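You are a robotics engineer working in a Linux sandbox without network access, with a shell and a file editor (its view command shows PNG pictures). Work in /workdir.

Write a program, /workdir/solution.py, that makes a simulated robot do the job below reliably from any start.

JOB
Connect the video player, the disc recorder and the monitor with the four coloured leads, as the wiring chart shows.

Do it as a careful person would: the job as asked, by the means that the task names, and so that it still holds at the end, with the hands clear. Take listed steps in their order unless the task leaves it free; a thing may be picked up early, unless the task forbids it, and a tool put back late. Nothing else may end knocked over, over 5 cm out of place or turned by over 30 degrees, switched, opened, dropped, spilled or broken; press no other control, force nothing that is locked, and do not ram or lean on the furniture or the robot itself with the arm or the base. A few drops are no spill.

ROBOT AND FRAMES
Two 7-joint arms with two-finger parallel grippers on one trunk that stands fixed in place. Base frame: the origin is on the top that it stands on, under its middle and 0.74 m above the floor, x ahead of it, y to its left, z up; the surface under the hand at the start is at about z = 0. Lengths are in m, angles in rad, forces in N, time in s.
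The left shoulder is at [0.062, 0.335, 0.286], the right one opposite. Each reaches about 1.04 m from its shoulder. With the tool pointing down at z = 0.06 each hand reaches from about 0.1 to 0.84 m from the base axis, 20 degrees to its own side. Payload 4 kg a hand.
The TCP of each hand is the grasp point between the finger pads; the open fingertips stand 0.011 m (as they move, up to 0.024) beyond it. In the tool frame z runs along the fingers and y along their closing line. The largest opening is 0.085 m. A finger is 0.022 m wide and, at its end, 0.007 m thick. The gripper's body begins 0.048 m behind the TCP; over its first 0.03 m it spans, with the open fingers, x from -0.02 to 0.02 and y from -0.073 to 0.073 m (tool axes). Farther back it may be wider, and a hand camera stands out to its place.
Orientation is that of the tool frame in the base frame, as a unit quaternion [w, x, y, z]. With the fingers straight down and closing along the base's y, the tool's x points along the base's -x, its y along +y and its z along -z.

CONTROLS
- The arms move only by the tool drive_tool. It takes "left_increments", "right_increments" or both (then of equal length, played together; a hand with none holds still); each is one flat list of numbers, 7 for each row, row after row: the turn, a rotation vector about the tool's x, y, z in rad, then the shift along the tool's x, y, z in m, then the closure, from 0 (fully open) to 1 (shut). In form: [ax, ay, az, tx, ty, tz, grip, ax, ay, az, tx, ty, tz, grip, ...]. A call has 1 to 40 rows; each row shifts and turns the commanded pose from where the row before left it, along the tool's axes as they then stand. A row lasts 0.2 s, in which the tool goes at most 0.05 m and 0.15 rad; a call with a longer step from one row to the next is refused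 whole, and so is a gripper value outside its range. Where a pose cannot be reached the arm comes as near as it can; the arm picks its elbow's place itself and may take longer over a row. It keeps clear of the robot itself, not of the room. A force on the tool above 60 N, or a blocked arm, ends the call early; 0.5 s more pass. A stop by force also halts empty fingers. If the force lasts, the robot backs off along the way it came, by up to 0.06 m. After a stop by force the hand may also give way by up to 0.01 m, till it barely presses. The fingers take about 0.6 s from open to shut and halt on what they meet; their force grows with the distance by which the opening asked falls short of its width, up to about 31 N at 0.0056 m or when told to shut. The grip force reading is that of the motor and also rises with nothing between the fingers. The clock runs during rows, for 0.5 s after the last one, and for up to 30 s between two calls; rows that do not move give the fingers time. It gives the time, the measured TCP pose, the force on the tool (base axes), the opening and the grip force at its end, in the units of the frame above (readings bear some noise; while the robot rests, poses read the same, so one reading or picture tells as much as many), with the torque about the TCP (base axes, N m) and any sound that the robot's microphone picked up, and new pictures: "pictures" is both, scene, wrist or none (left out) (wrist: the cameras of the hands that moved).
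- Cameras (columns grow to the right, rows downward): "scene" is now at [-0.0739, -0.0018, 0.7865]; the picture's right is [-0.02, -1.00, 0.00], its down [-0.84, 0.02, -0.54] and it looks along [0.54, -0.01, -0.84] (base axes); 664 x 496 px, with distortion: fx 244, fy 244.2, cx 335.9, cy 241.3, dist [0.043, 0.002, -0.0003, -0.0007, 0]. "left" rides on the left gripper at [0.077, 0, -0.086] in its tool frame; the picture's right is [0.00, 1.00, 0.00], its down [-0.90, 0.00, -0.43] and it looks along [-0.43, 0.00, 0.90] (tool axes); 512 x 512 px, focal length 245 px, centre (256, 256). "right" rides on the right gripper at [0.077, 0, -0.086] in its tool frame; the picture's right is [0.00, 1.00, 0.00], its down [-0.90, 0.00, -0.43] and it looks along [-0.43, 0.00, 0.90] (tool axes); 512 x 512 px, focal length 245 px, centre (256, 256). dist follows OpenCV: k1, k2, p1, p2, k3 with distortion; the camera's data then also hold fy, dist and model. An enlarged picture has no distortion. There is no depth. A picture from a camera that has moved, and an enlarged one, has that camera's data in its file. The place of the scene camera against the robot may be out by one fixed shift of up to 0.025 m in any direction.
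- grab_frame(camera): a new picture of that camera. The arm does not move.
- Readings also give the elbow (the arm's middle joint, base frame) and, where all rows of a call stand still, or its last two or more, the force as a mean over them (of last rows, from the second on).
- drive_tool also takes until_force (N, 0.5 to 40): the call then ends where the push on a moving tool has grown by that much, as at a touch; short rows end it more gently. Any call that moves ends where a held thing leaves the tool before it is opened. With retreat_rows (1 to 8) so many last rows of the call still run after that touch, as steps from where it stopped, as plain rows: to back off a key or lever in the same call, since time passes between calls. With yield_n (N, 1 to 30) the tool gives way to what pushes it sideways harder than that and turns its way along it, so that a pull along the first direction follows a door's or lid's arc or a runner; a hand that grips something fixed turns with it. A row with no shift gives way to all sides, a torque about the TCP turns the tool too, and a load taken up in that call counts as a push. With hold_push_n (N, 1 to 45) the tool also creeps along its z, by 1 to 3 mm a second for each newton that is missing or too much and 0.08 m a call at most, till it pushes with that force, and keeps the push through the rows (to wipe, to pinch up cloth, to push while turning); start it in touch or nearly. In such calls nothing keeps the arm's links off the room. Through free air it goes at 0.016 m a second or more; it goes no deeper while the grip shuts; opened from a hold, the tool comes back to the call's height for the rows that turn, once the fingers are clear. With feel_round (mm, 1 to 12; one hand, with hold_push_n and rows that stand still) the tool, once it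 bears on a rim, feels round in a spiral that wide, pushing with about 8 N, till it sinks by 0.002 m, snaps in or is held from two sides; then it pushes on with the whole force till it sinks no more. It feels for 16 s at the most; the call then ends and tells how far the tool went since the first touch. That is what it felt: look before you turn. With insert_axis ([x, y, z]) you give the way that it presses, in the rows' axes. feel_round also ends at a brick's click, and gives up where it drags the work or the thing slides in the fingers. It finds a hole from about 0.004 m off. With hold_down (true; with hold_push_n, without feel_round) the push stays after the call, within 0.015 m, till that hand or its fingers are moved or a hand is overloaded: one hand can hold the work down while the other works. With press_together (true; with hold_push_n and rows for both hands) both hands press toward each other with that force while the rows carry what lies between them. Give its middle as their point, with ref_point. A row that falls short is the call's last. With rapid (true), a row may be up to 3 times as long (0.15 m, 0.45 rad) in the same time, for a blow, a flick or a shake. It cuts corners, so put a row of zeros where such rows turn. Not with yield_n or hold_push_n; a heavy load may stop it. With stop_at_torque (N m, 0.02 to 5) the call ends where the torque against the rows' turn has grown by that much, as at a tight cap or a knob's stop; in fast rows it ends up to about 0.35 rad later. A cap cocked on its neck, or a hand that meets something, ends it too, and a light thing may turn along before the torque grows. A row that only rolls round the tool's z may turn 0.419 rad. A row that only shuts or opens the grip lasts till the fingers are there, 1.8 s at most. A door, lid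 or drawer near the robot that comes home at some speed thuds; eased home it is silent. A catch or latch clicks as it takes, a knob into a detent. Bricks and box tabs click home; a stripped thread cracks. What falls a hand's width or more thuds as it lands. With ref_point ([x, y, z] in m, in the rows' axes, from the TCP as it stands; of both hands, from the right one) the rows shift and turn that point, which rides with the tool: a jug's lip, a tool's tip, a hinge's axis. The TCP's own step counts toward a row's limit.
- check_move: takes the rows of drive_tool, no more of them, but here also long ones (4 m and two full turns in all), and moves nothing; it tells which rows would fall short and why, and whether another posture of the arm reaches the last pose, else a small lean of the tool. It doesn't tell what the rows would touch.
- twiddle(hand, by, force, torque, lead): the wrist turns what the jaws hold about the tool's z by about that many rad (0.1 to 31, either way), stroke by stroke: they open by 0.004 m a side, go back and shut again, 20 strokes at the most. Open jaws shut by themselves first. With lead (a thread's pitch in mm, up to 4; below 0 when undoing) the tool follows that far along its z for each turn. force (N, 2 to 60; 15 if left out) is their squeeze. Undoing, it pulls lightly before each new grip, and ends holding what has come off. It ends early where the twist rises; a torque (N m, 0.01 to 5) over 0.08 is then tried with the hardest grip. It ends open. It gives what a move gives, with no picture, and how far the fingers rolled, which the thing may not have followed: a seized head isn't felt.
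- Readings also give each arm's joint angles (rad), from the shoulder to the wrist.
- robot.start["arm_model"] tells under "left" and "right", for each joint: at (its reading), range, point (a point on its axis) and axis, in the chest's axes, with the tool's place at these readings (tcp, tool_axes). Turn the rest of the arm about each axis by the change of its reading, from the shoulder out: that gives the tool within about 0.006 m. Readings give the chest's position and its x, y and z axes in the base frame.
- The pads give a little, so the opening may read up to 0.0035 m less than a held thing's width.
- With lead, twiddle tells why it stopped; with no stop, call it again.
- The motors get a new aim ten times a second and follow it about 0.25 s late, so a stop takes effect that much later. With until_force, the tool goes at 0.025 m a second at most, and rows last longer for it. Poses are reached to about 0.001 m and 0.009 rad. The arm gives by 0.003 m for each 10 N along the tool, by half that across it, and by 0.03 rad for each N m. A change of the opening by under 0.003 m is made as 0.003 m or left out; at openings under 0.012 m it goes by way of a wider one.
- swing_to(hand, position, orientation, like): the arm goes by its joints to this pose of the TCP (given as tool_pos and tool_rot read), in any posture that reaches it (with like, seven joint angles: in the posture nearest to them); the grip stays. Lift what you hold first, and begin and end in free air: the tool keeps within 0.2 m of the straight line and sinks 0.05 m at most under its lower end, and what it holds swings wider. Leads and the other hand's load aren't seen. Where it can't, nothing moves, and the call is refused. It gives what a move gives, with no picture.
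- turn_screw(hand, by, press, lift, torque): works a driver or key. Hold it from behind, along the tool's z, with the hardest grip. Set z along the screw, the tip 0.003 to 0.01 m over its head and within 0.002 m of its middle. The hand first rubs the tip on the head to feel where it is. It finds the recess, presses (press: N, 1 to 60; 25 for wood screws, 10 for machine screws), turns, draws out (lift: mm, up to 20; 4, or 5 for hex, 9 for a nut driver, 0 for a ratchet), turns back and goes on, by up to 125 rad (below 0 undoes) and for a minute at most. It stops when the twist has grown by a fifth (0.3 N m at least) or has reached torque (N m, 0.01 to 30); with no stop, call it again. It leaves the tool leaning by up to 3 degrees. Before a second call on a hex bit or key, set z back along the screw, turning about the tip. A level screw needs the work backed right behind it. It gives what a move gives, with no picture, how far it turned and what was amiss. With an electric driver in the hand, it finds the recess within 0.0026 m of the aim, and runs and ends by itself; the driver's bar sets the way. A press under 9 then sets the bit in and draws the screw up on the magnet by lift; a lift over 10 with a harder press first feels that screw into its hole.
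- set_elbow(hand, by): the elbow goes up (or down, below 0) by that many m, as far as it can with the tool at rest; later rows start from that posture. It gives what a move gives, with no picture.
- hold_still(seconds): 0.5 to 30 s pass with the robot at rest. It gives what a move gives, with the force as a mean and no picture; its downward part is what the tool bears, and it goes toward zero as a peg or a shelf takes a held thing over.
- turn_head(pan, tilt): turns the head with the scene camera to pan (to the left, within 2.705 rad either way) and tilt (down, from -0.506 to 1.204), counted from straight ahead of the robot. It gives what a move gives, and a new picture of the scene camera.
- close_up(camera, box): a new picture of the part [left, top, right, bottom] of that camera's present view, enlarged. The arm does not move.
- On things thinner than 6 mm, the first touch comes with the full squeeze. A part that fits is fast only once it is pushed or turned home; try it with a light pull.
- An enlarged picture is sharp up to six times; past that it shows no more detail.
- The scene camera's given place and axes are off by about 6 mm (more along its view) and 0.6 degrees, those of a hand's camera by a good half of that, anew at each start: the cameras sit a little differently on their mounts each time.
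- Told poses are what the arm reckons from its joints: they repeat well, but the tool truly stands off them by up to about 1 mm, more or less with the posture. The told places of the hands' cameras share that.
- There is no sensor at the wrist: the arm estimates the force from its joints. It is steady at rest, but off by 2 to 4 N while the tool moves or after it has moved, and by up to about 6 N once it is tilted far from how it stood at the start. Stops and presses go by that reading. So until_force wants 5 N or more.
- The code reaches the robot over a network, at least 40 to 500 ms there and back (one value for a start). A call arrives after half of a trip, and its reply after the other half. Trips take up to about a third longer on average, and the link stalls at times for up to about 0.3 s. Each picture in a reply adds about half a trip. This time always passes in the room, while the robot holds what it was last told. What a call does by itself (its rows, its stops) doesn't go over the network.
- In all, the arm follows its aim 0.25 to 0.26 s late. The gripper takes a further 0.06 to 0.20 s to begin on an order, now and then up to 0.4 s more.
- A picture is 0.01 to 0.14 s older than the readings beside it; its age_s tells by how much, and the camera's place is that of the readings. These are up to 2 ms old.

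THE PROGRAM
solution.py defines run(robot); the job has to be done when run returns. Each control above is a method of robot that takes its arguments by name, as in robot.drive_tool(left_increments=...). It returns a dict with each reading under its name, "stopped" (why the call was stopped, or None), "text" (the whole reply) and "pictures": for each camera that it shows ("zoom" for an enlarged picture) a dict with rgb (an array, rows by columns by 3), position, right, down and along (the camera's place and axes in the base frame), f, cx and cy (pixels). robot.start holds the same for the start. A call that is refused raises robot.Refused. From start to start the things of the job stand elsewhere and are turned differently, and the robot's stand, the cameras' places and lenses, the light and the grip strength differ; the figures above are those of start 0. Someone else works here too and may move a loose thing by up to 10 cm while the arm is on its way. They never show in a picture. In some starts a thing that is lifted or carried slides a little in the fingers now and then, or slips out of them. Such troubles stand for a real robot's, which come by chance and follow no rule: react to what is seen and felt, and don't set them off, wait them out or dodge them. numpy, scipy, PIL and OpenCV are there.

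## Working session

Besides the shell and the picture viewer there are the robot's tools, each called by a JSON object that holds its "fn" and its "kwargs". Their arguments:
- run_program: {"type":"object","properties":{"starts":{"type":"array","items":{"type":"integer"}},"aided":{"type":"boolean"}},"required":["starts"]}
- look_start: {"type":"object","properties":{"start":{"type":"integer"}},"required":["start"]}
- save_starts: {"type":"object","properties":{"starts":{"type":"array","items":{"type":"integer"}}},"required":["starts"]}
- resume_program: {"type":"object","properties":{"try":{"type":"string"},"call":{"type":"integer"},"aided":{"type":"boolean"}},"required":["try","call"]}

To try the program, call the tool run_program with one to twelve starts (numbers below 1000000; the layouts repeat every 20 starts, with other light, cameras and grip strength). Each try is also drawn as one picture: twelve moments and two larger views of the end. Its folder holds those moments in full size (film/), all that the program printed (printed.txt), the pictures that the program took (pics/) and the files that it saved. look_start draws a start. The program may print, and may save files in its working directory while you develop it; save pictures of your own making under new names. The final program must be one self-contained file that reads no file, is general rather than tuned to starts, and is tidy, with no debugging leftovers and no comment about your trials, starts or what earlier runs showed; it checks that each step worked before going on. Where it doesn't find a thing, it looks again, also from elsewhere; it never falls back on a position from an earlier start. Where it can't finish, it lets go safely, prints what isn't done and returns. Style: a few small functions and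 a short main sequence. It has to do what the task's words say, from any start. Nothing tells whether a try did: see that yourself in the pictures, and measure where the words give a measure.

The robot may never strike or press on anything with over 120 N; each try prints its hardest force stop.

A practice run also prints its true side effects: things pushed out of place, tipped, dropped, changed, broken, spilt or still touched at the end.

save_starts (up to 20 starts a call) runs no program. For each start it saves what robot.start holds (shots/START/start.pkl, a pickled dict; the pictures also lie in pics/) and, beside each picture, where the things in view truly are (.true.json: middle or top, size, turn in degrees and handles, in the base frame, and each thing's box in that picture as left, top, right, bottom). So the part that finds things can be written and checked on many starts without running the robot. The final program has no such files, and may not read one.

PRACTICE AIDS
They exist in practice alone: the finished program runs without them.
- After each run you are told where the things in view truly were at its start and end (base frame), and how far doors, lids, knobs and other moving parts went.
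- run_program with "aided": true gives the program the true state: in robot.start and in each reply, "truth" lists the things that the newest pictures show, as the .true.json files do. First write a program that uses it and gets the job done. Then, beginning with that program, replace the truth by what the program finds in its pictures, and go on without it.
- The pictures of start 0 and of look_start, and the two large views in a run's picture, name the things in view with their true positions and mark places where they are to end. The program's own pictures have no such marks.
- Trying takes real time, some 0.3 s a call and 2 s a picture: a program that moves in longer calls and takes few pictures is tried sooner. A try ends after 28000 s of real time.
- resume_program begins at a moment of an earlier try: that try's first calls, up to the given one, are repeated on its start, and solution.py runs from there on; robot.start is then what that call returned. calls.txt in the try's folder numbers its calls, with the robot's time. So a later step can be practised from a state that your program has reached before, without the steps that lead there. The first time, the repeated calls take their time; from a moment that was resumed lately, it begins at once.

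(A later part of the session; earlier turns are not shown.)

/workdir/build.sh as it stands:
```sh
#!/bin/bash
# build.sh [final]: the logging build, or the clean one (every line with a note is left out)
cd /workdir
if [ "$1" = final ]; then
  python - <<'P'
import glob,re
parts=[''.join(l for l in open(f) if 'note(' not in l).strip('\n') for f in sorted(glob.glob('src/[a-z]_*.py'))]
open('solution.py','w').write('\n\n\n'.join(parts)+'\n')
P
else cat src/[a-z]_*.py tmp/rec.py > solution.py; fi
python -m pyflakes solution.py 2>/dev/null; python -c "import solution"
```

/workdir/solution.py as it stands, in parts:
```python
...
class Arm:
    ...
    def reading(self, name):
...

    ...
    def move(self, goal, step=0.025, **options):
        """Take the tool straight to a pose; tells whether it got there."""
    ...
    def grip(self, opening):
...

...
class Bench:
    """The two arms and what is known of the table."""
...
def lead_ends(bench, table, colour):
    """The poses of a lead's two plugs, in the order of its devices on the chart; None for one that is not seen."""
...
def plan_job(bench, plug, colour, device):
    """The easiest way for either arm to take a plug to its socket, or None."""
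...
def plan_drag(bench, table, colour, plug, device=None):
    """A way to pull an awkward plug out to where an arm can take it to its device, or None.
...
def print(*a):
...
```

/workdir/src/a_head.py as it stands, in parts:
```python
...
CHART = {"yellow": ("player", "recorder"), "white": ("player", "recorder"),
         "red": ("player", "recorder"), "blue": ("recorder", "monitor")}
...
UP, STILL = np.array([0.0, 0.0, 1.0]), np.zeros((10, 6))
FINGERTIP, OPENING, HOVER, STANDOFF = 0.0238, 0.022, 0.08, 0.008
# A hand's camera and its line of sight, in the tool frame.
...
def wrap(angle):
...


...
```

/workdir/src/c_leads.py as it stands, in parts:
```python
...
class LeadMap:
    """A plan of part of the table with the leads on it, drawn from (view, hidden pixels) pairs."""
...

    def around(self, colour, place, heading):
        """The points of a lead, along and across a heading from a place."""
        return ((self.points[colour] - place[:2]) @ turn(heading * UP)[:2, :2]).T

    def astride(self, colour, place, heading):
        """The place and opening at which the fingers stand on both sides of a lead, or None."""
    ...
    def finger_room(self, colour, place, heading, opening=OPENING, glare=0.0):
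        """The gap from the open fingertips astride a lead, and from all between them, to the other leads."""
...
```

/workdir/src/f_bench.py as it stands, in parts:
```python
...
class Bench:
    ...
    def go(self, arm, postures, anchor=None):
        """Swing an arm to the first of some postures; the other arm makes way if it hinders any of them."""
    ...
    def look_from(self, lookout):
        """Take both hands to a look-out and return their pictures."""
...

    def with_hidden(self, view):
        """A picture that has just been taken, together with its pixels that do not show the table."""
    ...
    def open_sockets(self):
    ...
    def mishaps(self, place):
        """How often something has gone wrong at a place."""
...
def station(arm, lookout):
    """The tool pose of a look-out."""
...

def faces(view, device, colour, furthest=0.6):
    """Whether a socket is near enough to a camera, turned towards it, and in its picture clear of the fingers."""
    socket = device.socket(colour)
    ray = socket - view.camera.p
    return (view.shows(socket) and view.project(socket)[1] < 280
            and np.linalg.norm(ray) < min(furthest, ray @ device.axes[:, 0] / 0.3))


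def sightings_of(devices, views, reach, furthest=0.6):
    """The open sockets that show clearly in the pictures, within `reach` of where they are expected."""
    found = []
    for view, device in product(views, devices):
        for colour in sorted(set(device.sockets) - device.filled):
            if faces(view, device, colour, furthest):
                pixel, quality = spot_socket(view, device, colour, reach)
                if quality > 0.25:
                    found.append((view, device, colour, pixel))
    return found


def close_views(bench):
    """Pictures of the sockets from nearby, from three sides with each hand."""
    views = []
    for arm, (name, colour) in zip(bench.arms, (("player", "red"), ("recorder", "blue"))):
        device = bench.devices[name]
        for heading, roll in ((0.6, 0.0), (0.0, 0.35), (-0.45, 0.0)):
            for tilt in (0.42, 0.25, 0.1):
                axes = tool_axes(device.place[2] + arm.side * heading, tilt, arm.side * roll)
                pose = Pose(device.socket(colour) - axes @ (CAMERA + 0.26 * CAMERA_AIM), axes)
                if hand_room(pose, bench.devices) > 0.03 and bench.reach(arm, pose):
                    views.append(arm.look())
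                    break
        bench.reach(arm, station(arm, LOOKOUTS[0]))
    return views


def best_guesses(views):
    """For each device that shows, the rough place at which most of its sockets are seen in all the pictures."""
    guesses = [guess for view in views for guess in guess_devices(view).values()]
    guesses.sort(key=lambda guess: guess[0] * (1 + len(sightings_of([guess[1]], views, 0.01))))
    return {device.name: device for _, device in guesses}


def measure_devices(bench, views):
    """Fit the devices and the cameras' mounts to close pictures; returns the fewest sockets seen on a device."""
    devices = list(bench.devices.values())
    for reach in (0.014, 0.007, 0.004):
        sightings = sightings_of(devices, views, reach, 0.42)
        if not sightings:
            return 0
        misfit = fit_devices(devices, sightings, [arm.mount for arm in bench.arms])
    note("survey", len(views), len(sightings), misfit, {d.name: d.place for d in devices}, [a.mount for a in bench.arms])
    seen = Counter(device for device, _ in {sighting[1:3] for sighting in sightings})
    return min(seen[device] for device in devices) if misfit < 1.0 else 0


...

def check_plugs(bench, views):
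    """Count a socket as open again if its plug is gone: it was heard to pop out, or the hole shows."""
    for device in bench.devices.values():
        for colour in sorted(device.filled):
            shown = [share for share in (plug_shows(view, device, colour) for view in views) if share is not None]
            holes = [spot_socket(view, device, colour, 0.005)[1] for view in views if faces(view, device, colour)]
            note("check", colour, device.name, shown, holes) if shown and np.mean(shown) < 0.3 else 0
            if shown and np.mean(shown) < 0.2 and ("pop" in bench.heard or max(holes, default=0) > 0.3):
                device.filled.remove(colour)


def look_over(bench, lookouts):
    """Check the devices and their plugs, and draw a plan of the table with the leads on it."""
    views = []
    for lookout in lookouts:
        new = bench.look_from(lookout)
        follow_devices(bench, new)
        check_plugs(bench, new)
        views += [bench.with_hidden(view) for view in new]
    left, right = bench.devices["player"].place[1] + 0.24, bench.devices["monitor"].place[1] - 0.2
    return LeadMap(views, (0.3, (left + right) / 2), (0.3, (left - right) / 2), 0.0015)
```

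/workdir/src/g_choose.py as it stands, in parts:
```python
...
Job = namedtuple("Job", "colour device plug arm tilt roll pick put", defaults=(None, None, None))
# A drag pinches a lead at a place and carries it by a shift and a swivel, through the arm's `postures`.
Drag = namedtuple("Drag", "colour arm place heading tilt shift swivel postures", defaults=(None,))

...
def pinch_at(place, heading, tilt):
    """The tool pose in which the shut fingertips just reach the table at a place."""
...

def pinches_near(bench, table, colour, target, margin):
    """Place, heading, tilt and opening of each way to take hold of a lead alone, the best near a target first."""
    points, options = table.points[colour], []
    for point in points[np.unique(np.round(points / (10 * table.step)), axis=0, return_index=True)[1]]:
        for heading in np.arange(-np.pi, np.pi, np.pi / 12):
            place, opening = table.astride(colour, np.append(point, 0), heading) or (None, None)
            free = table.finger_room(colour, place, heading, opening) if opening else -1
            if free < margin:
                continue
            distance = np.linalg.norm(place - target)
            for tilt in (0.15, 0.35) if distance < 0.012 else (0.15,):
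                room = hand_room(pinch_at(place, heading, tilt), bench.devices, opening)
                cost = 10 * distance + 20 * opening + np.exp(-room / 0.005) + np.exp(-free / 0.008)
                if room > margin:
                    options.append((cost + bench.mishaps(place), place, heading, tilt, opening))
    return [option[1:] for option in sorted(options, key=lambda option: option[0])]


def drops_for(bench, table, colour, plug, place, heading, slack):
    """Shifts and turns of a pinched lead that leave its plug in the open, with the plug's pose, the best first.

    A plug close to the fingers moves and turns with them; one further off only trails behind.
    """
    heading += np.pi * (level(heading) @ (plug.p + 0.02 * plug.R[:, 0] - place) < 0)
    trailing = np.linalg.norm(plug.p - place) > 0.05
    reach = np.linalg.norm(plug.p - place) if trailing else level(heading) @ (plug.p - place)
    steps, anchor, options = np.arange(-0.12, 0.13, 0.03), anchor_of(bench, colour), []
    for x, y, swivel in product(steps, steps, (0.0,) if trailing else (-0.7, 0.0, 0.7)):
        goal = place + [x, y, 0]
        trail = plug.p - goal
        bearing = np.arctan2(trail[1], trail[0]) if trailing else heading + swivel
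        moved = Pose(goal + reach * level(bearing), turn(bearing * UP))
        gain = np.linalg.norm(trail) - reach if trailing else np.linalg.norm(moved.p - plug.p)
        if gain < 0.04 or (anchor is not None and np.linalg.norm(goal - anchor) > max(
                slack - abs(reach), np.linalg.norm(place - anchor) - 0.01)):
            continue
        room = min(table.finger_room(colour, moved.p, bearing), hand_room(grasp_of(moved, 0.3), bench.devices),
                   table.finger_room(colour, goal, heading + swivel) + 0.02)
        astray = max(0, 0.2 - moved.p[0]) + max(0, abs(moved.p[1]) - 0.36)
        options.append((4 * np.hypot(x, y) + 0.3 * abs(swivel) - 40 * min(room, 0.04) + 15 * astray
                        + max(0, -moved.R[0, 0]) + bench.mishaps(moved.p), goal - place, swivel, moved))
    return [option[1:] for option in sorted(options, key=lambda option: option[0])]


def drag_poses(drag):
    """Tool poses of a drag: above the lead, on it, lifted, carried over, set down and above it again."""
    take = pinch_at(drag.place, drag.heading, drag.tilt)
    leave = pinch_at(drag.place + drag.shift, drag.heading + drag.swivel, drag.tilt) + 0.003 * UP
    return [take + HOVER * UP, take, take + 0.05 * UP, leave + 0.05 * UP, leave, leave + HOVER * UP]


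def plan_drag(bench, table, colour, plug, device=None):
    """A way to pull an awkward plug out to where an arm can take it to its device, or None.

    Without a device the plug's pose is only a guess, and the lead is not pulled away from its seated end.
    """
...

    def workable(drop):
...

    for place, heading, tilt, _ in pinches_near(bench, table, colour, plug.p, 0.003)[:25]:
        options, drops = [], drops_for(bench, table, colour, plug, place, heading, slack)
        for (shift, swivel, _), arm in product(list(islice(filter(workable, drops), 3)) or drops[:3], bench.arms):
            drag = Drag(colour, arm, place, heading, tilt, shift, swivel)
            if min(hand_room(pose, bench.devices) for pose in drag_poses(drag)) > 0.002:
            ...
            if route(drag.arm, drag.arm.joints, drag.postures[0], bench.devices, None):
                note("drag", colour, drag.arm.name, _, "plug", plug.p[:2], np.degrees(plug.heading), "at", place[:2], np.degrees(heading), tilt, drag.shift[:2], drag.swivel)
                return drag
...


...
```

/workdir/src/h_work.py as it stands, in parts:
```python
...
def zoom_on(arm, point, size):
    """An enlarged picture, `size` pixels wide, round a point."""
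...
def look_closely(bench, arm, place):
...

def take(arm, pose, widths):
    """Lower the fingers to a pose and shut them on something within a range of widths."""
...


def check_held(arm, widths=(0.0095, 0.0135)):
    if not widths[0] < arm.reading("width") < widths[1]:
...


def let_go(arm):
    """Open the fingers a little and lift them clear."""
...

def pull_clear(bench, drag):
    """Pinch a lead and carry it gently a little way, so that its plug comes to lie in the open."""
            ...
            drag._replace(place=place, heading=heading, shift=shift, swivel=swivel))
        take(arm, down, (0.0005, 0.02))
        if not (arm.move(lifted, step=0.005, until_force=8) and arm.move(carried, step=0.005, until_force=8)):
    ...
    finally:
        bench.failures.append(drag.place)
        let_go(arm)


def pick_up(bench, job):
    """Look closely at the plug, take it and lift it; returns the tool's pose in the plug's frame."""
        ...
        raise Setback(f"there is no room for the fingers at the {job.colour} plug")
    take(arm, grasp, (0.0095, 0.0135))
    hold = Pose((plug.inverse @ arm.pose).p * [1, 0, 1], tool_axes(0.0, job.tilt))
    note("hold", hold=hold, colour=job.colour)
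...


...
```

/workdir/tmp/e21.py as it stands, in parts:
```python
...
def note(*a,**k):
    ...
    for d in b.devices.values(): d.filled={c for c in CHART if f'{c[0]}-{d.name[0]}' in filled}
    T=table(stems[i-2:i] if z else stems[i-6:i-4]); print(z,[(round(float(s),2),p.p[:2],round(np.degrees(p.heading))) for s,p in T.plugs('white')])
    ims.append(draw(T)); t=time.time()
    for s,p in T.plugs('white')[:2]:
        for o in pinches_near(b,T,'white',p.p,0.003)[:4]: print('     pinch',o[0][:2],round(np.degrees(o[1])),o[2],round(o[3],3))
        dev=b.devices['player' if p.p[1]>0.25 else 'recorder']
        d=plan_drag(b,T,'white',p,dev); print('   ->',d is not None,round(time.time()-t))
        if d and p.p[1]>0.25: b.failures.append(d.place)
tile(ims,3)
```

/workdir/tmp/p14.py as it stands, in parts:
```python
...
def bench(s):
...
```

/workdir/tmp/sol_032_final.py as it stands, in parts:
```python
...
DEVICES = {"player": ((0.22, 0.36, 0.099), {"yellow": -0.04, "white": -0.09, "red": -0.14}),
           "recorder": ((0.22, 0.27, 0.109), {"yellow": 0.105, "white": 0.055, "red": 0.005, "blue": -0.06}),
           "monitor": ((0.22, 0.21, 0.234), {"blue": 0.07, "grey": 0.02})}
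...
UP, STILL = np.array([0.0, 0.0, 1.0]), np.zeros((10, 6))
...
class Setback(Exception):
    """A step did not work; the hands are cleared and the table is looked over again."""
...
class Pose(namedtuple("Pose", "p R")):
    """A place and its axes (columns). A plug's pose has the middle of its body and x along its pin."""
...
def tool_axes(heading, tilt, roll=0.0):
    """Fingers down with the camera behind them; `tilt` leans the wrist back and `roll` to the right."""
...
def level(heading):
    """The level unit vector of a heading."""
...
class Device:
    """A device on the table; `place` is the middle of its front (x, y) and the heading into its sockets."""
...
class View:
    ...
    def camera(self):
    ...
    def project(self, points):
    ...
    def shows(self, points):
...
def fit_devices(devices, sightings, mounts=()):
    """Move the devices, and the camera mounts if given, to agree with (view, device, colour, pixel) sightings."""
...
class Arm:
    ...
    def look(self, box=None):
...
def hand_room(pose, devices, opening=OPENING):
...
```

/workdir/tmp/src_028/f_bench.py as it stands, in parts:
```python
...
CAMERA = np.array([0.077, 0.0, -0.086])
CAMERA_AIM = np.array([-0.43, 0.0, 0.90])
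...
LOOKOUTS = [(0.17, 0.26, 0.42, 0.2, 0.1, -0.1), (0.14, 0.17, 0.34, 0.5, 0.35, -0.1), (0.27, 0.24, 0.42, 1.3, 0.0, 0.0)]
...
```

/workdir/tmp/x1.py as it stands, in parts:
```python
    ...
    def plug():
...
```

View /workdir/tmp/o.png

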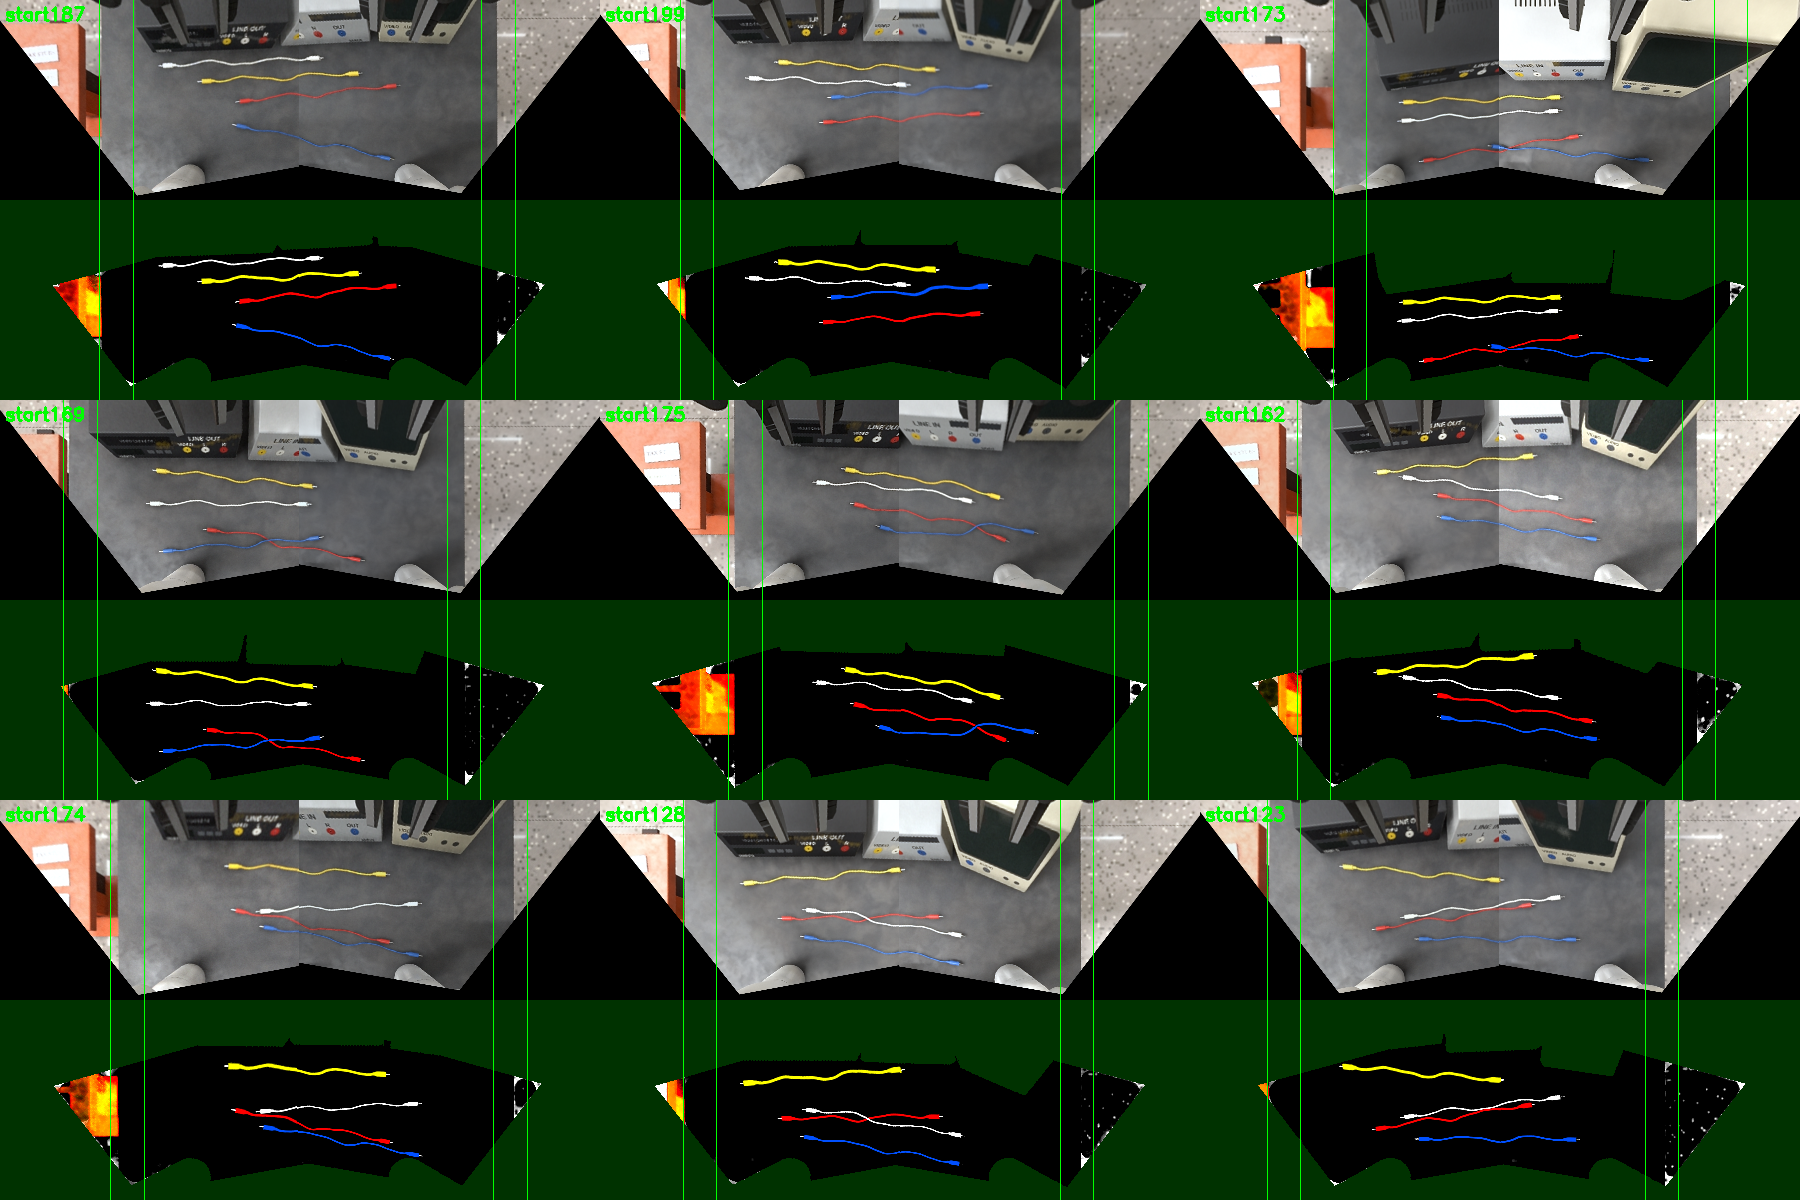

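```bash
cd /workdir && cp -r src tmp/src_032 && python - <<'E'
def sub(f,a,b):
    s=open(f).read(); assert s.count(a)==1,(f,a,s.count(a)); open(f,'w').write(s.replace(a,b))
def between(f,a,b,new):
    s=open(f).read(); i=s.index(a); j=s.index(b,i); open(f,'w').write(s[:i]+new+s[j:])
f='src/f_bench.py'
between(f,'def faces(','def sightings_of','''def faces(view, device, colour, furthest=0.6):
    """Whether a socket is near enough to a camera, turned towards it, and in its picture clear of the fingers."""
    socket = device.socket(colour)
    ray, (column, row) = socket - view.camera.p, view.project(socket) - view.centre
    return (view.shows(socket) and row < (10 if abs(column) < 50 else 25)
            and np.linalg.norm(ray) < min(furthest, ray @ device.axes[:, 0] / 0.3))


''')
between(f,'def close_views(','def best_guesses','''def close_views(bench, arm, device, colour):
    """Pictures of a socket and its neighbours from nearby, from three sides."""
    views = []
    for heading, roll in ((0.6, 0.0), (0.0, 0.35), (-0.45, 0.0)):
        for tilt in (0.42, 0.25, 0.1):
            axes = tool_axes(device.place[2] + arm.side * heading, tilt, arm.side * roll)
            pose = Pose(device.socket(colour) - axes @ (CAMERA + 0.26 * CAMERA_AIM), axes)
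            if hand_room(pose, bench.devices) > 0.03 and bench.reach(arm, pose):
                views.append(arm.look())
                break
    bench.reach(arm, station(arm, LOOKOUTS[0]))
    return views


''')
between(f,'def measure_devices(','def check_plugs','''def measure(devices, views, mounts=()):
    """Fit devices, and the cameras' mounts if given, to close pictures; returns the fewest sockets seen on one."""
    for reach in (0.02, 0.007, 0.004):
        sightings = sightings_of(devices, views, reach, 0.42)
        if not sightings:
            return 0
        misfit = fit_devices(devices, sightings, mounts)
    note("survey" if mounts else "measured", len(views), len(sightings), misfit, {d.name: d.place.copy() for d in devices}, list(mounts))
    seen = Counter(device for device, _ in {sighting[1:3] for sighting in sightings})
    return min(seen[device] for device in devices) if misfit < 1.0 else 0


def find_devices(bench):
    """Find the three devices from afar, then measure them from nearby; tells whether that worked."""
    far, near, sockets = [], [], 0
    for lookout in LOOKOUTS:
        far += bench.look_from(lookout)
        bench.devices = best_guesses(far + near)
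        if len(bench.devices) == len(DEVICES):
            for arm, name, colour in zip(bench.arms, ("player", "recorder"), ("red", "blue")):
                near += close_views(bench, arm, bench.devices[name], colour)
            bench.devices = best_guesses(far + near)
            sockets = measure(list(bench.devices.values()), near, [arm.mount for arm in bench.arms])
            if sockets >= 2:
                break
    return sockets > 0


def seems_shifted(device, views):
    """Whether far pictures show a device out of its place; if it is out by much, its place is set by them."""
    before = Device(device.name, device.place)
    sightings = sightings_of([device], views, 0.02)
    if not sightings and any(faces(view, device, colour) for view, colour in product(views, device.sockets)):
        device.place[:] = best_guesses(views).get(device.name, device).place
        sightings = sightings_of([device], views, 0.02)
    if sightings:
        fit_devices([device], sightings)
    shift = max(np.linalg.norm(device.socket(colour) - before.socket(colour)) for colour in device.sockets)
    note("follow", device.name, len(sightings), shift)
    if not sightings or shift < 0.012:
        device.place[:] = before.place
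    return bool(sightings) and shift > 0.005


def measure_again(bench, device, colour):
    """Measure a device once more from nearby, round one of its open sockets."""
    before, arm = device.place.copy(), bench.arms[int(device.socket(colour)[1] < 0)]
    if not measure([device], close_views(bench, arm, device, colour)):
        device.place[:] = before


''')
s=open(f).read(); i=s.index('def look_over(')
open(f,'w').write(s[:i]+'''def look_over(bench, lookouts):
    """Check the devices and their plugs, and draw a plan of the table with the leads on it."""
    views, shifted = [], set()
    unfinished = {device: colour for colour, device in bench.open_sockets()}
    for lookout in lookouts:
        new = bench.look_from(lookout)
        shifted.update(device for device in unfinished if seems_shifted(device, new))
        check_plugs(bench, new)
        views += [bench.with_hidden(view) for view in new]
    for device in shifted:
        measure_again(bench, device, unfinished[device])
    left, right = bench.devices["player"].place[1] + 0.3, bench.devices["monitor"].place[1] - 0.22
    return LeadMap(views, (0.3, (left + right) / 2), (0.3, (left - right) / 2), 0.0015)


''')
c='src/c_leads.py'
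sub(c,'''    def around(self, colour, place, heading):''','''    def surrounds(self, place):
        """Whether a place lies well inside the plan."""
        inside = place[:2] - self.corner
        return min(*inside, *np.multiply(self.unseen.shape, self.step) - inside) > 0.06

    def around(self, colour, place, heading):''')
g='src/g_choose.py'
sub(g,'''# A drag pinches a lead at a place and carries it by a shift and a swivel, through the arm's `postures`.
Drag = namedtuple("Drag", "colour arm place heading tilt shift swivel postures", defaults=(None,))''',
'''# A pinch is a way to set the fingers astride a lead.
Pinch = namedtuple("Pinch", "place heading tilt opening cost")
# A drag carries a pinched lead by a shift and a swivel, through the arm's `postures`.
Drag = namedtuple("Drag", "colour arm pinch shift swivel postures", defaults=(None,))''')
between(g,'def pinches_near(','def drops_for','''def pinches_on(bench, table, colour, headings, tilts, margin):
    """Each way to take hold of a lead alone; tight ones, and those askew of the lead, cost more."""
    points = table.points[colour]
    points = points[np.unique(np.round(points / (6 * table.step)), axis=0, return_index=True)[1]]
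    for point, heading in product(points, headings):
        place, opening = table.astride(colour, np.append(point, 0), heading) or (None, None)
        free = table.finger_room(colour, place, heading, opening) if opening else -1
        for tilt in tilts if free > margin else ():
            room = hand_room(pinch_at(place, heading, tilt), bench.devices, opening)
            cost = 20 * opening + np.exp(-room / 0.005) + np.exp(-free / 0.008) + bench.mishaps(place)
            if room > margin:
                yield Pinch(place, heading, tilt, opening, cost)


def pinches_for(bench, table, colour, plug):
    """The best few pinches for moving a plug: near it, but not on its nose, which slips out of the fingers."""
    def cost(pinch):
        offset = (pinch.place - plug.p) @ plug.R[:, :2]
        distance = np.linalg.norm(offset)
        on_nose = max(0, offset[0] - 0.002) if distance < 0.04 else 0
        leaning_on_lead = pinch.tilt > 0.2 and distance > 0.012
        return pinch.cost + 10 * distance + 100 * on_nose + 0.5 * leaning_on_lead

    pinches = pinches_on(bench, table, colour, np.arange(-np.pi, np.pi, np.pi / 12), (0.15, 0.35), 0.003)
    unlike = {}
    for pinch in sorted(pinches, key=cost):
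        unlike.setdefault((*np.round(pinch.place / 0.02), round(pinch.heading / 0.5)), pinch)
    return list(unlike.values())[:30]


''')
sub(g,'def drops_for(bench, table, colour, plug, place, heading, slack):','def drops_for(bench, table, colour, plug, pinch, slack):')
sub(g,'''    heading += np.pi * (level(heading) @ (plug.p + 0.02 * plug.R[:, 0] - place) < 0)
''','''    place = pinch.place
    heading = pinch.heading + np.pi * (level(pinch.heading) @ (plug.p + 0.02 * plug.R[:, 0] - place) < 0)
''')
sub(g,'''        if gain < 0.04 or (anchor is not None and np.linalg.norm(goal - anchor) > max(
                slack - abs(reach), np.linalg.norm(place - anchor) - 0.01)):
            continue
''','''        taut = anchor is not None and np.linalg.norm(goal - anchor) > max(
            slack - abs(reach), np.linalg.norm(place - anchor) - 0.01)
        if gain < 0.04 or taut or not table.surrounds(goal):
            continue
''')
sub(g,'''    take = pinch_at(drag.place, drag.heading, drag.tilt)
    leave = pinch_at(drag.place + drag.shift, drag.heading + drag.swivel, drag.tilt) + 0.003 * UP
''','''    place, heading, tilt = drag.pinch[:3]
    take = pinch_at(place, heading, tilt)
    leave = pinch_at(place + drag.shift, heading + drag.swivel, tilt) + 0.003 * UP
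''')
sub(g,'''    for place, heading, tilt, _ in pinches_near(bench, table, colour, plug.p, 0.003)[:25]:
        options, drops = [], drops_for(bench, table, colour, plug, place, heading, slack)
''','''    for pinch in pinches_for(bench, table, colour, plug):
        options, drops = [], drops_for(bench, table, colour, plug, pinch, slack)
''')
sub(g,'Drag(colour, arm, place, heading, tilt, shift, swivel)','Drag(colour, arm, pinch, shift, swivel)')
sub(g,'"at", place[:2], np.degrees(heading), tilt,','"at", pinch.place[:2], np.degrees(pinch.heading), pinch.tilt,')
h='src/h_work.py'
between(h,'def pull_clear(','        take(arm, down','''def refined(bench, drag):
    """The drag with its pinch set anew by a close look from above it."""
    old = drag.pinch
    table = look_closely(bench, drag.arm, old.place)[1]
    pinches = pinches_on(bench, table, drag.colour, old.heading + np.array([-0.25, 0.0, 0.25]), [old.tilt], 0.0)
    new = min(pinches, key=lambda pinch: pinch.cost + 60 * np.linalg.norm(pinch.place - old.place), default=None)
    if new is None or np.linalg.norm(new.place - old.place) > 0.03:
        raise Setback(f"the {drag.colour} lead cannot be taken alone here")
    note("pinch", new.place - old.place, new.opening, new.heading - old.heading)
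    shift, swivel = drag.shift + old.place - new.place, drag.swivel + old.heading - new.heading
    return drag._replace(pinch=new, shift=shift, swivel=swivel)


def pull_clear(bench, drag):
    """Pinch a lead and carry it gently a little way, so that its plug comes to lie in the open."""
    arm = drag.arm
    try:
        bench.go(arm, drag.postures)
        drag = refined(bench, drag)
        _, down, lifted, carried, laid, _ = drag_poses(drag)
        arm.opening = drag.pinch.opening
''')
sub(h,'bench.failures.append(drag.place)','bench.failures.append(drag.pinch.place)')
s=open('tmp/e21.py').read()
s=s.replace("pinches_near(b,T,'white',p.p,0.003)","pinches_for(b,T,'white',p)").replace("d.place)","d.pinch.place)").replace('+ 0.24','+ 0.3').replace('- 0.2\n','- 0.22\n').replace("stems[i-6:i-4]","stems[i-6:]")
open('tmp/e21.py','w').write(s)
E
grep -n "wrap(" src/*.py; bash build.sh; python tmp/e21.py
```

```text
src/a_head.py:94:def wrap(angle):
059_zoom [(1.49, array([0.402, 0.395]), 92), (1.41, array([ 0.424, -0.046]), -85)]
     pinch [0.399 0.386] 45 0.35 0.043
     pinch [0.401 0.4  ] -45 0.35 0.038
     pinch [0.397 0.402] -30 0.35 0.045
     pinch [0.401 0.367] 45 0.35 0.042
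   drag white right 0.154 plug [0.402 0.395] 91.673 at [0.399 0.386] 45.0 0.35 [-0.03 -0.03] 0.0
   -> True 5
     pinch [ 0.423 -0.041] -30 0.35 0.045
     pinch [ 0.428 -0.05 ] -30 0.35 0.043
     pinch [ 0.422 -0.042] 45 0.35 0.044
     pinch [ 0.422 -0.051] 45 0.35 0.039
   drag white left -1.102 plug [ 0.424 -0.046] -84.98 at [ 0.423 -0.041] -30.0 0.35 [ 0.   -0.06] 0.7
   -> True 11
212_zoom [(1.47, array([0.41 , 0.394]), 97), (1.43, array([ 0.43 , -0.041]), -102)]
     pinch [0.403 0.408] -45 0.35 0.031
     pinch [0.404 0.402] -30 0.35 0.043
     pinch [0.051 0.508] -120 0.15 0.019
     pinch [0.048 0.497] -90 0.15 0.02
   drag white left -0.211 plug [0.41  0.394] 97.403 at [0.403 0.408] -45.0 0.35 [-0.09 -0.03] -0.7
   -> True 5
     pinch [ 0.429 -0.04 ] 30 0.35 0.04
     pinch [ 0.429 -0.043] 45 0.35 0.03
     pinch [ 0.43  -0.041] 45 0.35 0.031
     pinch [ 0.431 -0.037] 30 0.35 0.043
   drag white left -1.331 plug [ 0.43  -0.041] -102.169 at [ 0.429 -0.04 ] 30.0 0.35 [-0.06 -0.03] 0.7
   -> True 9
286_zoom [(1.42, array([0.414, 0.394]), 103), (1.31, array([ 0.444, -0.046]), -96)]
     pinch [0.413 0.392] -30 0.35 0.041
     pinch [0.409 0.4  ] -30 0.35 0.041
     pinch [0.408 0.407] -45 0.35 0.028
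     pinch [0.05  0.491] -75 0.15 0.016
   drag white left 1.479 plug [0.414 0.394] 103.132 at [0.413 0.392] -30.0 0.35 [-0.09 -0.03] -0.7
   -> True 5
     pinch [0.05  0.491] -75 0.15 0.016
     pinch [0.047 0.491] -90 0.15 0.017
     pinch [0.053 0.493] -60 0.15 0.021
     pinch [0.059 0.47 ] -15 0.15 0.032
   drag white left -0.516 plug [ 0.444 -0.046] -96.439 at [0.406 0.408] -45.0 0.35 [0.   0.09] 0.0
   -> True 7
311_zoom [(1.37, array([0.417, 0.4  ]), 109), (1.3, array([ 0.444, -0.041]), -96)]
     pinch [0.415 0.401] -30 0.35 0.035
     pinch [0.41  0.412] -45 0.35 0.026
     pinch [0.409 0.407] -15 0.35 0.044
     pinch [0.411 0.41 ] -45 0.35 0.028
   drag white left 0.962 plug [0.417 0.4  ] 108.862 at [0.415 0.401] -30.0 0.35 [-0.09 -0.03] -0.7
   -> True 6
     pinch [0.045 0.497] -90 0.15 0.02
     pinch [0.044 0.497] -105 0.15 0.021
     pinch [0.052 0.507] -135 0.15 0.023
     pinch [0.052 0.507] 45 0.15 0.023
   drag white left -0.214 plug [ 0.444 -0.041] -96.439 at [0.407 0.416] -45.0 0.35 [-0.06  0.06] 0.0
   -> True 8
None [(1.39, array([0.436, 0.076]), -91)]
     pinch [0.415 0.279] -30 0.35 0.043
     pinch [0.417 0.336] 30 0.35 0.033
     pinch [0.415 0.322] 30 0.35 0.043
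     pinch [0.417 0.268] -30 0.35 0.04
   drag white right 1.18 plug [0.436 0.076] -90.71 at [0.415 0.279] -30.0 0.35 [-0.12  0.03] 0.0
   -> True 5
```

```bash
cd /workdir && python - <<'E'
def sub(f,a,b):
    s=open(f).read(); assert s.count(a)==1,(f,a,s.count(a)); open(f,'w').write(s.replace(a,b))
def between(f,a,b,new):
    s=open(f).read(); i=s.index(a); j=s.index(b,i); open(f,'w').write(s[:i]+new+s[j:])
sub('src/a_head.py','''def wrap(angle):
    return (angle + np.pi) % (2 * np.pi) - np.pi


''','')
h='src/h_work.py'
between(h,'def take(','def check_held','''def lower(arm, pose):
    """Lower the open fingers to the table."""
    arm.move(pose + 0.02 * UP)
    free = arm.reading("contact_force")
    if not arm.move(pose, step=0.007) or arm.reading("contact_force")[2] - free[2] > 10:
        raise Setback("the fingers did not get down to the table")
    note("down", arm.pose.p - pose.p, arm.reading("contact_force") - free)


''')
between(h,'def refined(','def pick_up','''def refined(drag, pinches):
    """The drag with its pinch set anew, to the one of some pinches that is most like it."""
    old = drag.pinch
    new = min(pinches, key=lambda pinch: pinch.cost + 60 * np.linalg.norm(pinch.place - old.place), default=None)
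    if new is None or np.linalg.norm(new.place - old.place) > 0.03:
        raise Setback(f"the {drag.colour} lead cannot be taken alone here")
    note("pinch", new.place - old.place, new.opening, new.heading - old.heading)
    shift, swivel = drag.shift + old.place - new.place, drag.swivel + old.heading - new.heading
    return drag._replace(pinch=new, shift=shift, swivel=swivel)


def take_lead(bench, drag):
    """Look closely at the lead and pinch it; returns the drag as it is now to be made."""
    arm, headings = drag.arm, drag.pinch.heading + np.array([-0.25, 0.0, 0.25])
    table = look_closely(bench, arm, drag.pinch.place)[1]
    drag = refined(drag, pinches_on(bench, table, drag.colour, headings, [drag.pinch.tilt], 0.0))
    place, heading, tilt, arm.opening, _ = drag.pinch
    lower(arm, pinch_at(place, heading, tilt))
    # Fingers askew of a lead would push it towards the device as they shut, so they first rake it outward.
    raked = place - RAKE * min(bench.devices.values(), key=lambda device: device.distance(place)).axes[:, 0]
    if arm.opening > 0.028 and table.finger_room(drag.colour, raked, heading, arm.opening) > 0:
        arm.move(pinch_at(raked, heading, tilt), step=0.005)
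        note("raked", zoom_on(arm, place, 200) and "")
    arm.grip(0.0)
    note("gripped", arm.reading("width"), zoom_on(arm, place, 200) and "")
    check_held(arm, (0.0005, 0.02))
    return drag


def pull_clear(bench, drag):
    """Pinch a lead and carry it gently a little way, so that its plug comes to lie in the open."""
    arm = drag.arm
    try:
        bench.go(arm, drag.postures)
        carried, laid = drag_poses(take_lead(bench, drag))[3:5]
        down = arm.pose
        if not all(arm.move(pose, step=0.005, until_force=8) for pose in (down + 0.05 * UP, carried)):
            arm.move(Pose(np.append(down.p[:2], arm.pose.p[2]), down.R), step=0.012)
            arm.move(down + 0.003 * UP, step=0.012)
            raise Setback(f"the {drag.colour} lead cannot be carried that way")
        note("dragged", arm.reading("width"), arm.reading("contact_force"))
        arm.move(laid, step=0.012)
    finally:
        bench.failures.append(drag.pinch.place)
        let_go(arm)


''')
sub(h,'''    take(arm, grasp, (0.0095, 0.0135))
''','''    lower(arm, grasp)
    arm.grip(0.0)
    note("gripped", arm.reading("width"))
    check_held(arm)
''')
sub('src/a_head.py','FINGERTIP, OPENING, HOVER, STANDOFF = 0.0238, 0.022, 0.08, 0.008','FINGERTIP, OPENING, HOVER, STANDOFF, RAKE = 0.0238, 0.022, 0.08, 0.008, 0.02')
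E
cat > tmp/x_drag.py <<'E'


# ---- experiment: only drag the white lead's left plug ----
def _run(robot):
    bench = Bench(robot)
    for arm in bench.arms: arm.grip(OPENING)
    for d in FILLED and (1,) or ():
        pass
    assert find_devices(bench)
    for d in bench.devices.values(): d.filled = {c for c in CHART if f'{c[0]}-{d.name[0]}' in FILLED}
    for k in range(3):
        table = look_over(bench, LOOKOUTS[:2] if k else LOOKOUTS[:1])
        ends = lead_ends(bench, table, 'white')
        print('white', [e and (e.p[:2].round(3).tolist(), round(np.degrees(e.heading))) for e in ends])
        if ends[0] and plan_job(bench, ends[0], 'white', bench.devices['player']): print('job possible'); break
        drag = ends[0] and plan_drag(bench, table, 'white', ends[0], bench.devices['player'])
        if not drag: print('no drag'); break
        try: pull_clear(bench, drag)
        except Setback as s: print(s)
FILLED = 'r-p y-p y-r b-r b-m r-r'
E
bash build.sh; cat tmp/x_drag.py >> solution.py; grep close_up runs/032_start187/calls.txt | awk '{printf "%s ", $1}'; sed -n '225,240p' runs/032_start187/calls.txt | tr '\n' ';'
```

```text
24 34 46 66 77 88 99 112 131 142 154 165 179 201 223 234 247 270 225 470.4 s drive_tool;226 471.4 s drive_tool;227 473.1 s drive_tool;228 476.1 s swing_to;229 480.2 s swing_to;230 483.0 s swing_to;231 484.4 s drive_tool;232 487.0 s drive_tool;233 488.6 s drive_tool;234 488.8 s close_up;235 489.6 s drive_tool;236 493.7 s drive_tool;237 494.8 s drive_tool;238 496.9 s drive_tool;239 498.1 s drive_tool;240 501.4 s swing_to;
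```

```bash
cd /workdir && python - <<'E'
s=open('tmp/x_drag.py').read()
s=s.replace("""    for d in FILLED and (1,) or ():
        pass
    assert find_devices(bench)
""","""    if FILLED:
        bench.devices = {n: Device(n, p) for n, p in dict(monitor=[0.469, -0.345, -0.0368], player=[0.445, 0.261, 0.0348], recorder=[0.467, -0.0797, 0.0524]).items()}
        bench.arms[0].mount[:] = [-0.0022, 0.0007, -0.0038, 0.0035, 0.0058, 0]; bench.arms[1].mount[:] = [0.0001, 0.0005, -0.0020, 0.0001, -0.0009, 0.0018]
    else: assert find_devices(bench)
""")
open('tmp/x_drag.py','w').write(s)
E
bash build.sh; cat tmp/x_drag.py >> solution.py; python -c "import solution"
```

```text
(no output)
```

{"fn": "resume_program", "kwargs": {"try": "032_start187", "call": 240, "aided": true}}

```text
start 187: the program ran to its end; ended at 555 s after 28 calls; force stops 0; side effects: none; picture: runs/034_start187/film.png
truly, at the start (base frame, m): yellow lead middle [0.369, 0.058, 0.003]; yellow plug middle [0.356, 0.28, 0.006], turned 3.0 degrees; yellow plug middle [0.377, -0.165, 0.006], turned -178.0 degrees; white lead middle [0.416, 0.173, 0.003]; white plug middle [0.403, 0.396, 0.006], turned 3.0 degrees; white plug middle [0.424, -0.05, 0.006], turned -178.0 degrees; red lead middle [0.319, -0.055, 0.003]; red plug middle [0.296, 0.166, 0.006], turned 7.0 degrees; red plug middle [0.339, -0.278, 0.006], turned -175.0 degrees; blue lead middle [0.174, -0.041, 0.003]; blue plug middle [0.221, 0.177, 0.006], turned -12.0 degrees; blue plug middle [0.124, -0.258, 0.006], turned 167.0 degrees; video monitor middle [0.578, -0.35, 0.117], turned -92.0 degrees; video player middle [0.557, 0.264, 0.05], turned -88.0 degrees; disc recorder middle [0.577, -0.075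, 0.055], turned -87.0 degrees
truly, at the end (base frame, m): yellow lead middle [0.333, 0.117, 0.02]; yellow plug middle [0.437, 0.221, 0.042], turned 90.0 degrees; yellow plug middle [0.45, 0.025, 0.042], turned -89.0 degrees; white lead middle [0.429, 0.185, 0.003]; white plug middle [0.323, 0.363, 0.006], turned 47.0 degrees; white plug middle [0.444, -0.032, 0.006], turned 177.0 degrees; red lead middle [0.337, 0.012, 0.02]; red plug middle [0.44, 0.121, 0.042], turned 63.0 degrees; red plug middle [0.455, -0.075, 0.042], turned -92.0 degrees; blue lead middle [0.365, -0.16, 0.026]; blue plug middle [0.458, -0.14, 0.042], turned -88.0 degrees; blue plug middle [0.461, -0.273, 0.042], turned 105.0 degrees; video player middle [0.557, 0.264, 0.05], turned -88.0 degrees; video monitor middle [0.579, -0.349, 0.117], turned -93.0 degrees; disc recorder middle [0.577, -0.075, 0.055], turned -87.0 degrees
white [([0.414, 0.394], 103), ([0.444, -0.046], -96)]
white [([0.327, 0.362], 143), ([0.444, -0.031], -96)]
job possible
```

```bash
cd /workdir && cut -c1-150 runs/034_start187/notes.txt | grep -v -E "follow|job"; cat > tmp/zs.py <<'E'
import cv2,glob,numpy as np,json,sys
ims=[]
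for run in sys.argv[1:]:
    for f in sorted(glob.glob(f'runs/{run}/pics/*zoom*.png')):
        im=cv2.resize(cv2.imread(f),(300,300),interpolation=cv2.INTER_AREA)
        cv2.putText(im,run[9:]+' '+f.split('/')[-1][:3],(5,290),0,0.6,(0,255,0),2); ims.append(im)
k=min(6,len(ims))
while len(ims)%k: ims.append(ims[0]*0)
cv2.imwrite('tmp/o.png',np.vstack([np.hstack(ims[i:i+k]) for i in range(0,len(ims),k)]))
E
python tmp/zs.py 034_start187
```

```text
   5 t=507.3 PRINT white [[[0.414 0.394] 103] [[0.444 -0.0460] -96]]
   5 t=507.3 drag white left 1.872 plug [0.414 0.394] 103 at [0.413 0.393] -30 0.350 [-0.0900 -0.0300] -0.700
   9 t=521.8 pinch [-0.0002 0.0009 0.0000] 0.0428 0.0000
  11 t=524.7 down [-0.0001 -0.0006 -0.0005] [-0.600 -0.600 -1.000]
  13 t=526.1 raked 
  15 t=527.5 gripped 0.0122 
  17 t=534.1 dragged 0.0119 [0.700 -0.300 -0.600]
  28 t=554.7 PRINT white [[[0.327 0.362] 143] [[0.444 -0.0310] -96]]
  28 t=554.7 END real 92 s, cpu 9 s
```

View /workdir/tmp/o.png

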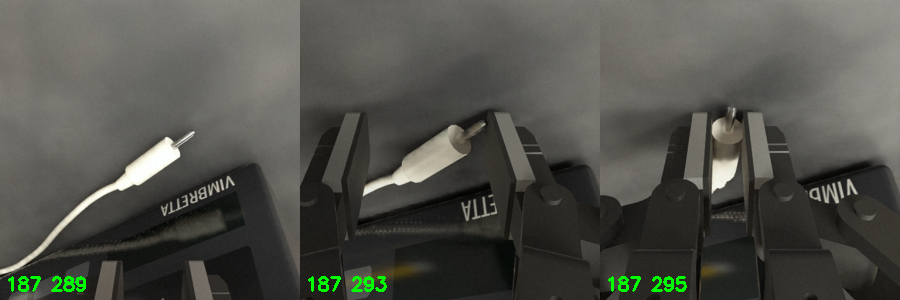

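```bash
cd /workdir && cat > tmp/x_shift.py <<'E'


# ---- experiment: spoil the estimates, see whether they are mended ----
def _run(robot):
    bench = Bench(robot)
    for arm in bench.arms: arm.grip(OPENING)
    assert find_devices(bench)
    good = {n: Device(n, d.place) for n, d in bench.devices.items()}
    for spoil in (dict(), dict(player=[0.006, -0.006, 0.03], monitor=[0.0, 0.009, 0.0]), dict(recorder=[0.015, 0.0, -0.05]), dict(monitor=[0.05, -0.04, 0.15], player=[0.03, 0.06, -0.1])):
        for n, d in bench.devices.items(): d.place[:] = good[n].place + spoil.get(n, 0)
        look_over(bench, LOOKOUTS[:1])
        e1 = {n: round(1000 * max(np.linalg.norm(d.socket(c) - good[n].socket(c)) for c in d.sockets), 1) for n, d in bench.devices.items()}
        look_over(bench, LOOKOUTS[1:])
        e2 = {n: round(1000 * max(np.linalg.norm(d.socket(c) - good[n].socket(c)) for c in d.sockets), 1) for n, d in bench.devices.items()}
        print(' '.join(f'{n[0]} {e1[n]}>{e2[n]}' for n in e1))
E
bash build.sh; cat tmp/x_shift.py >> solution.py
```

```text
(no output)
```

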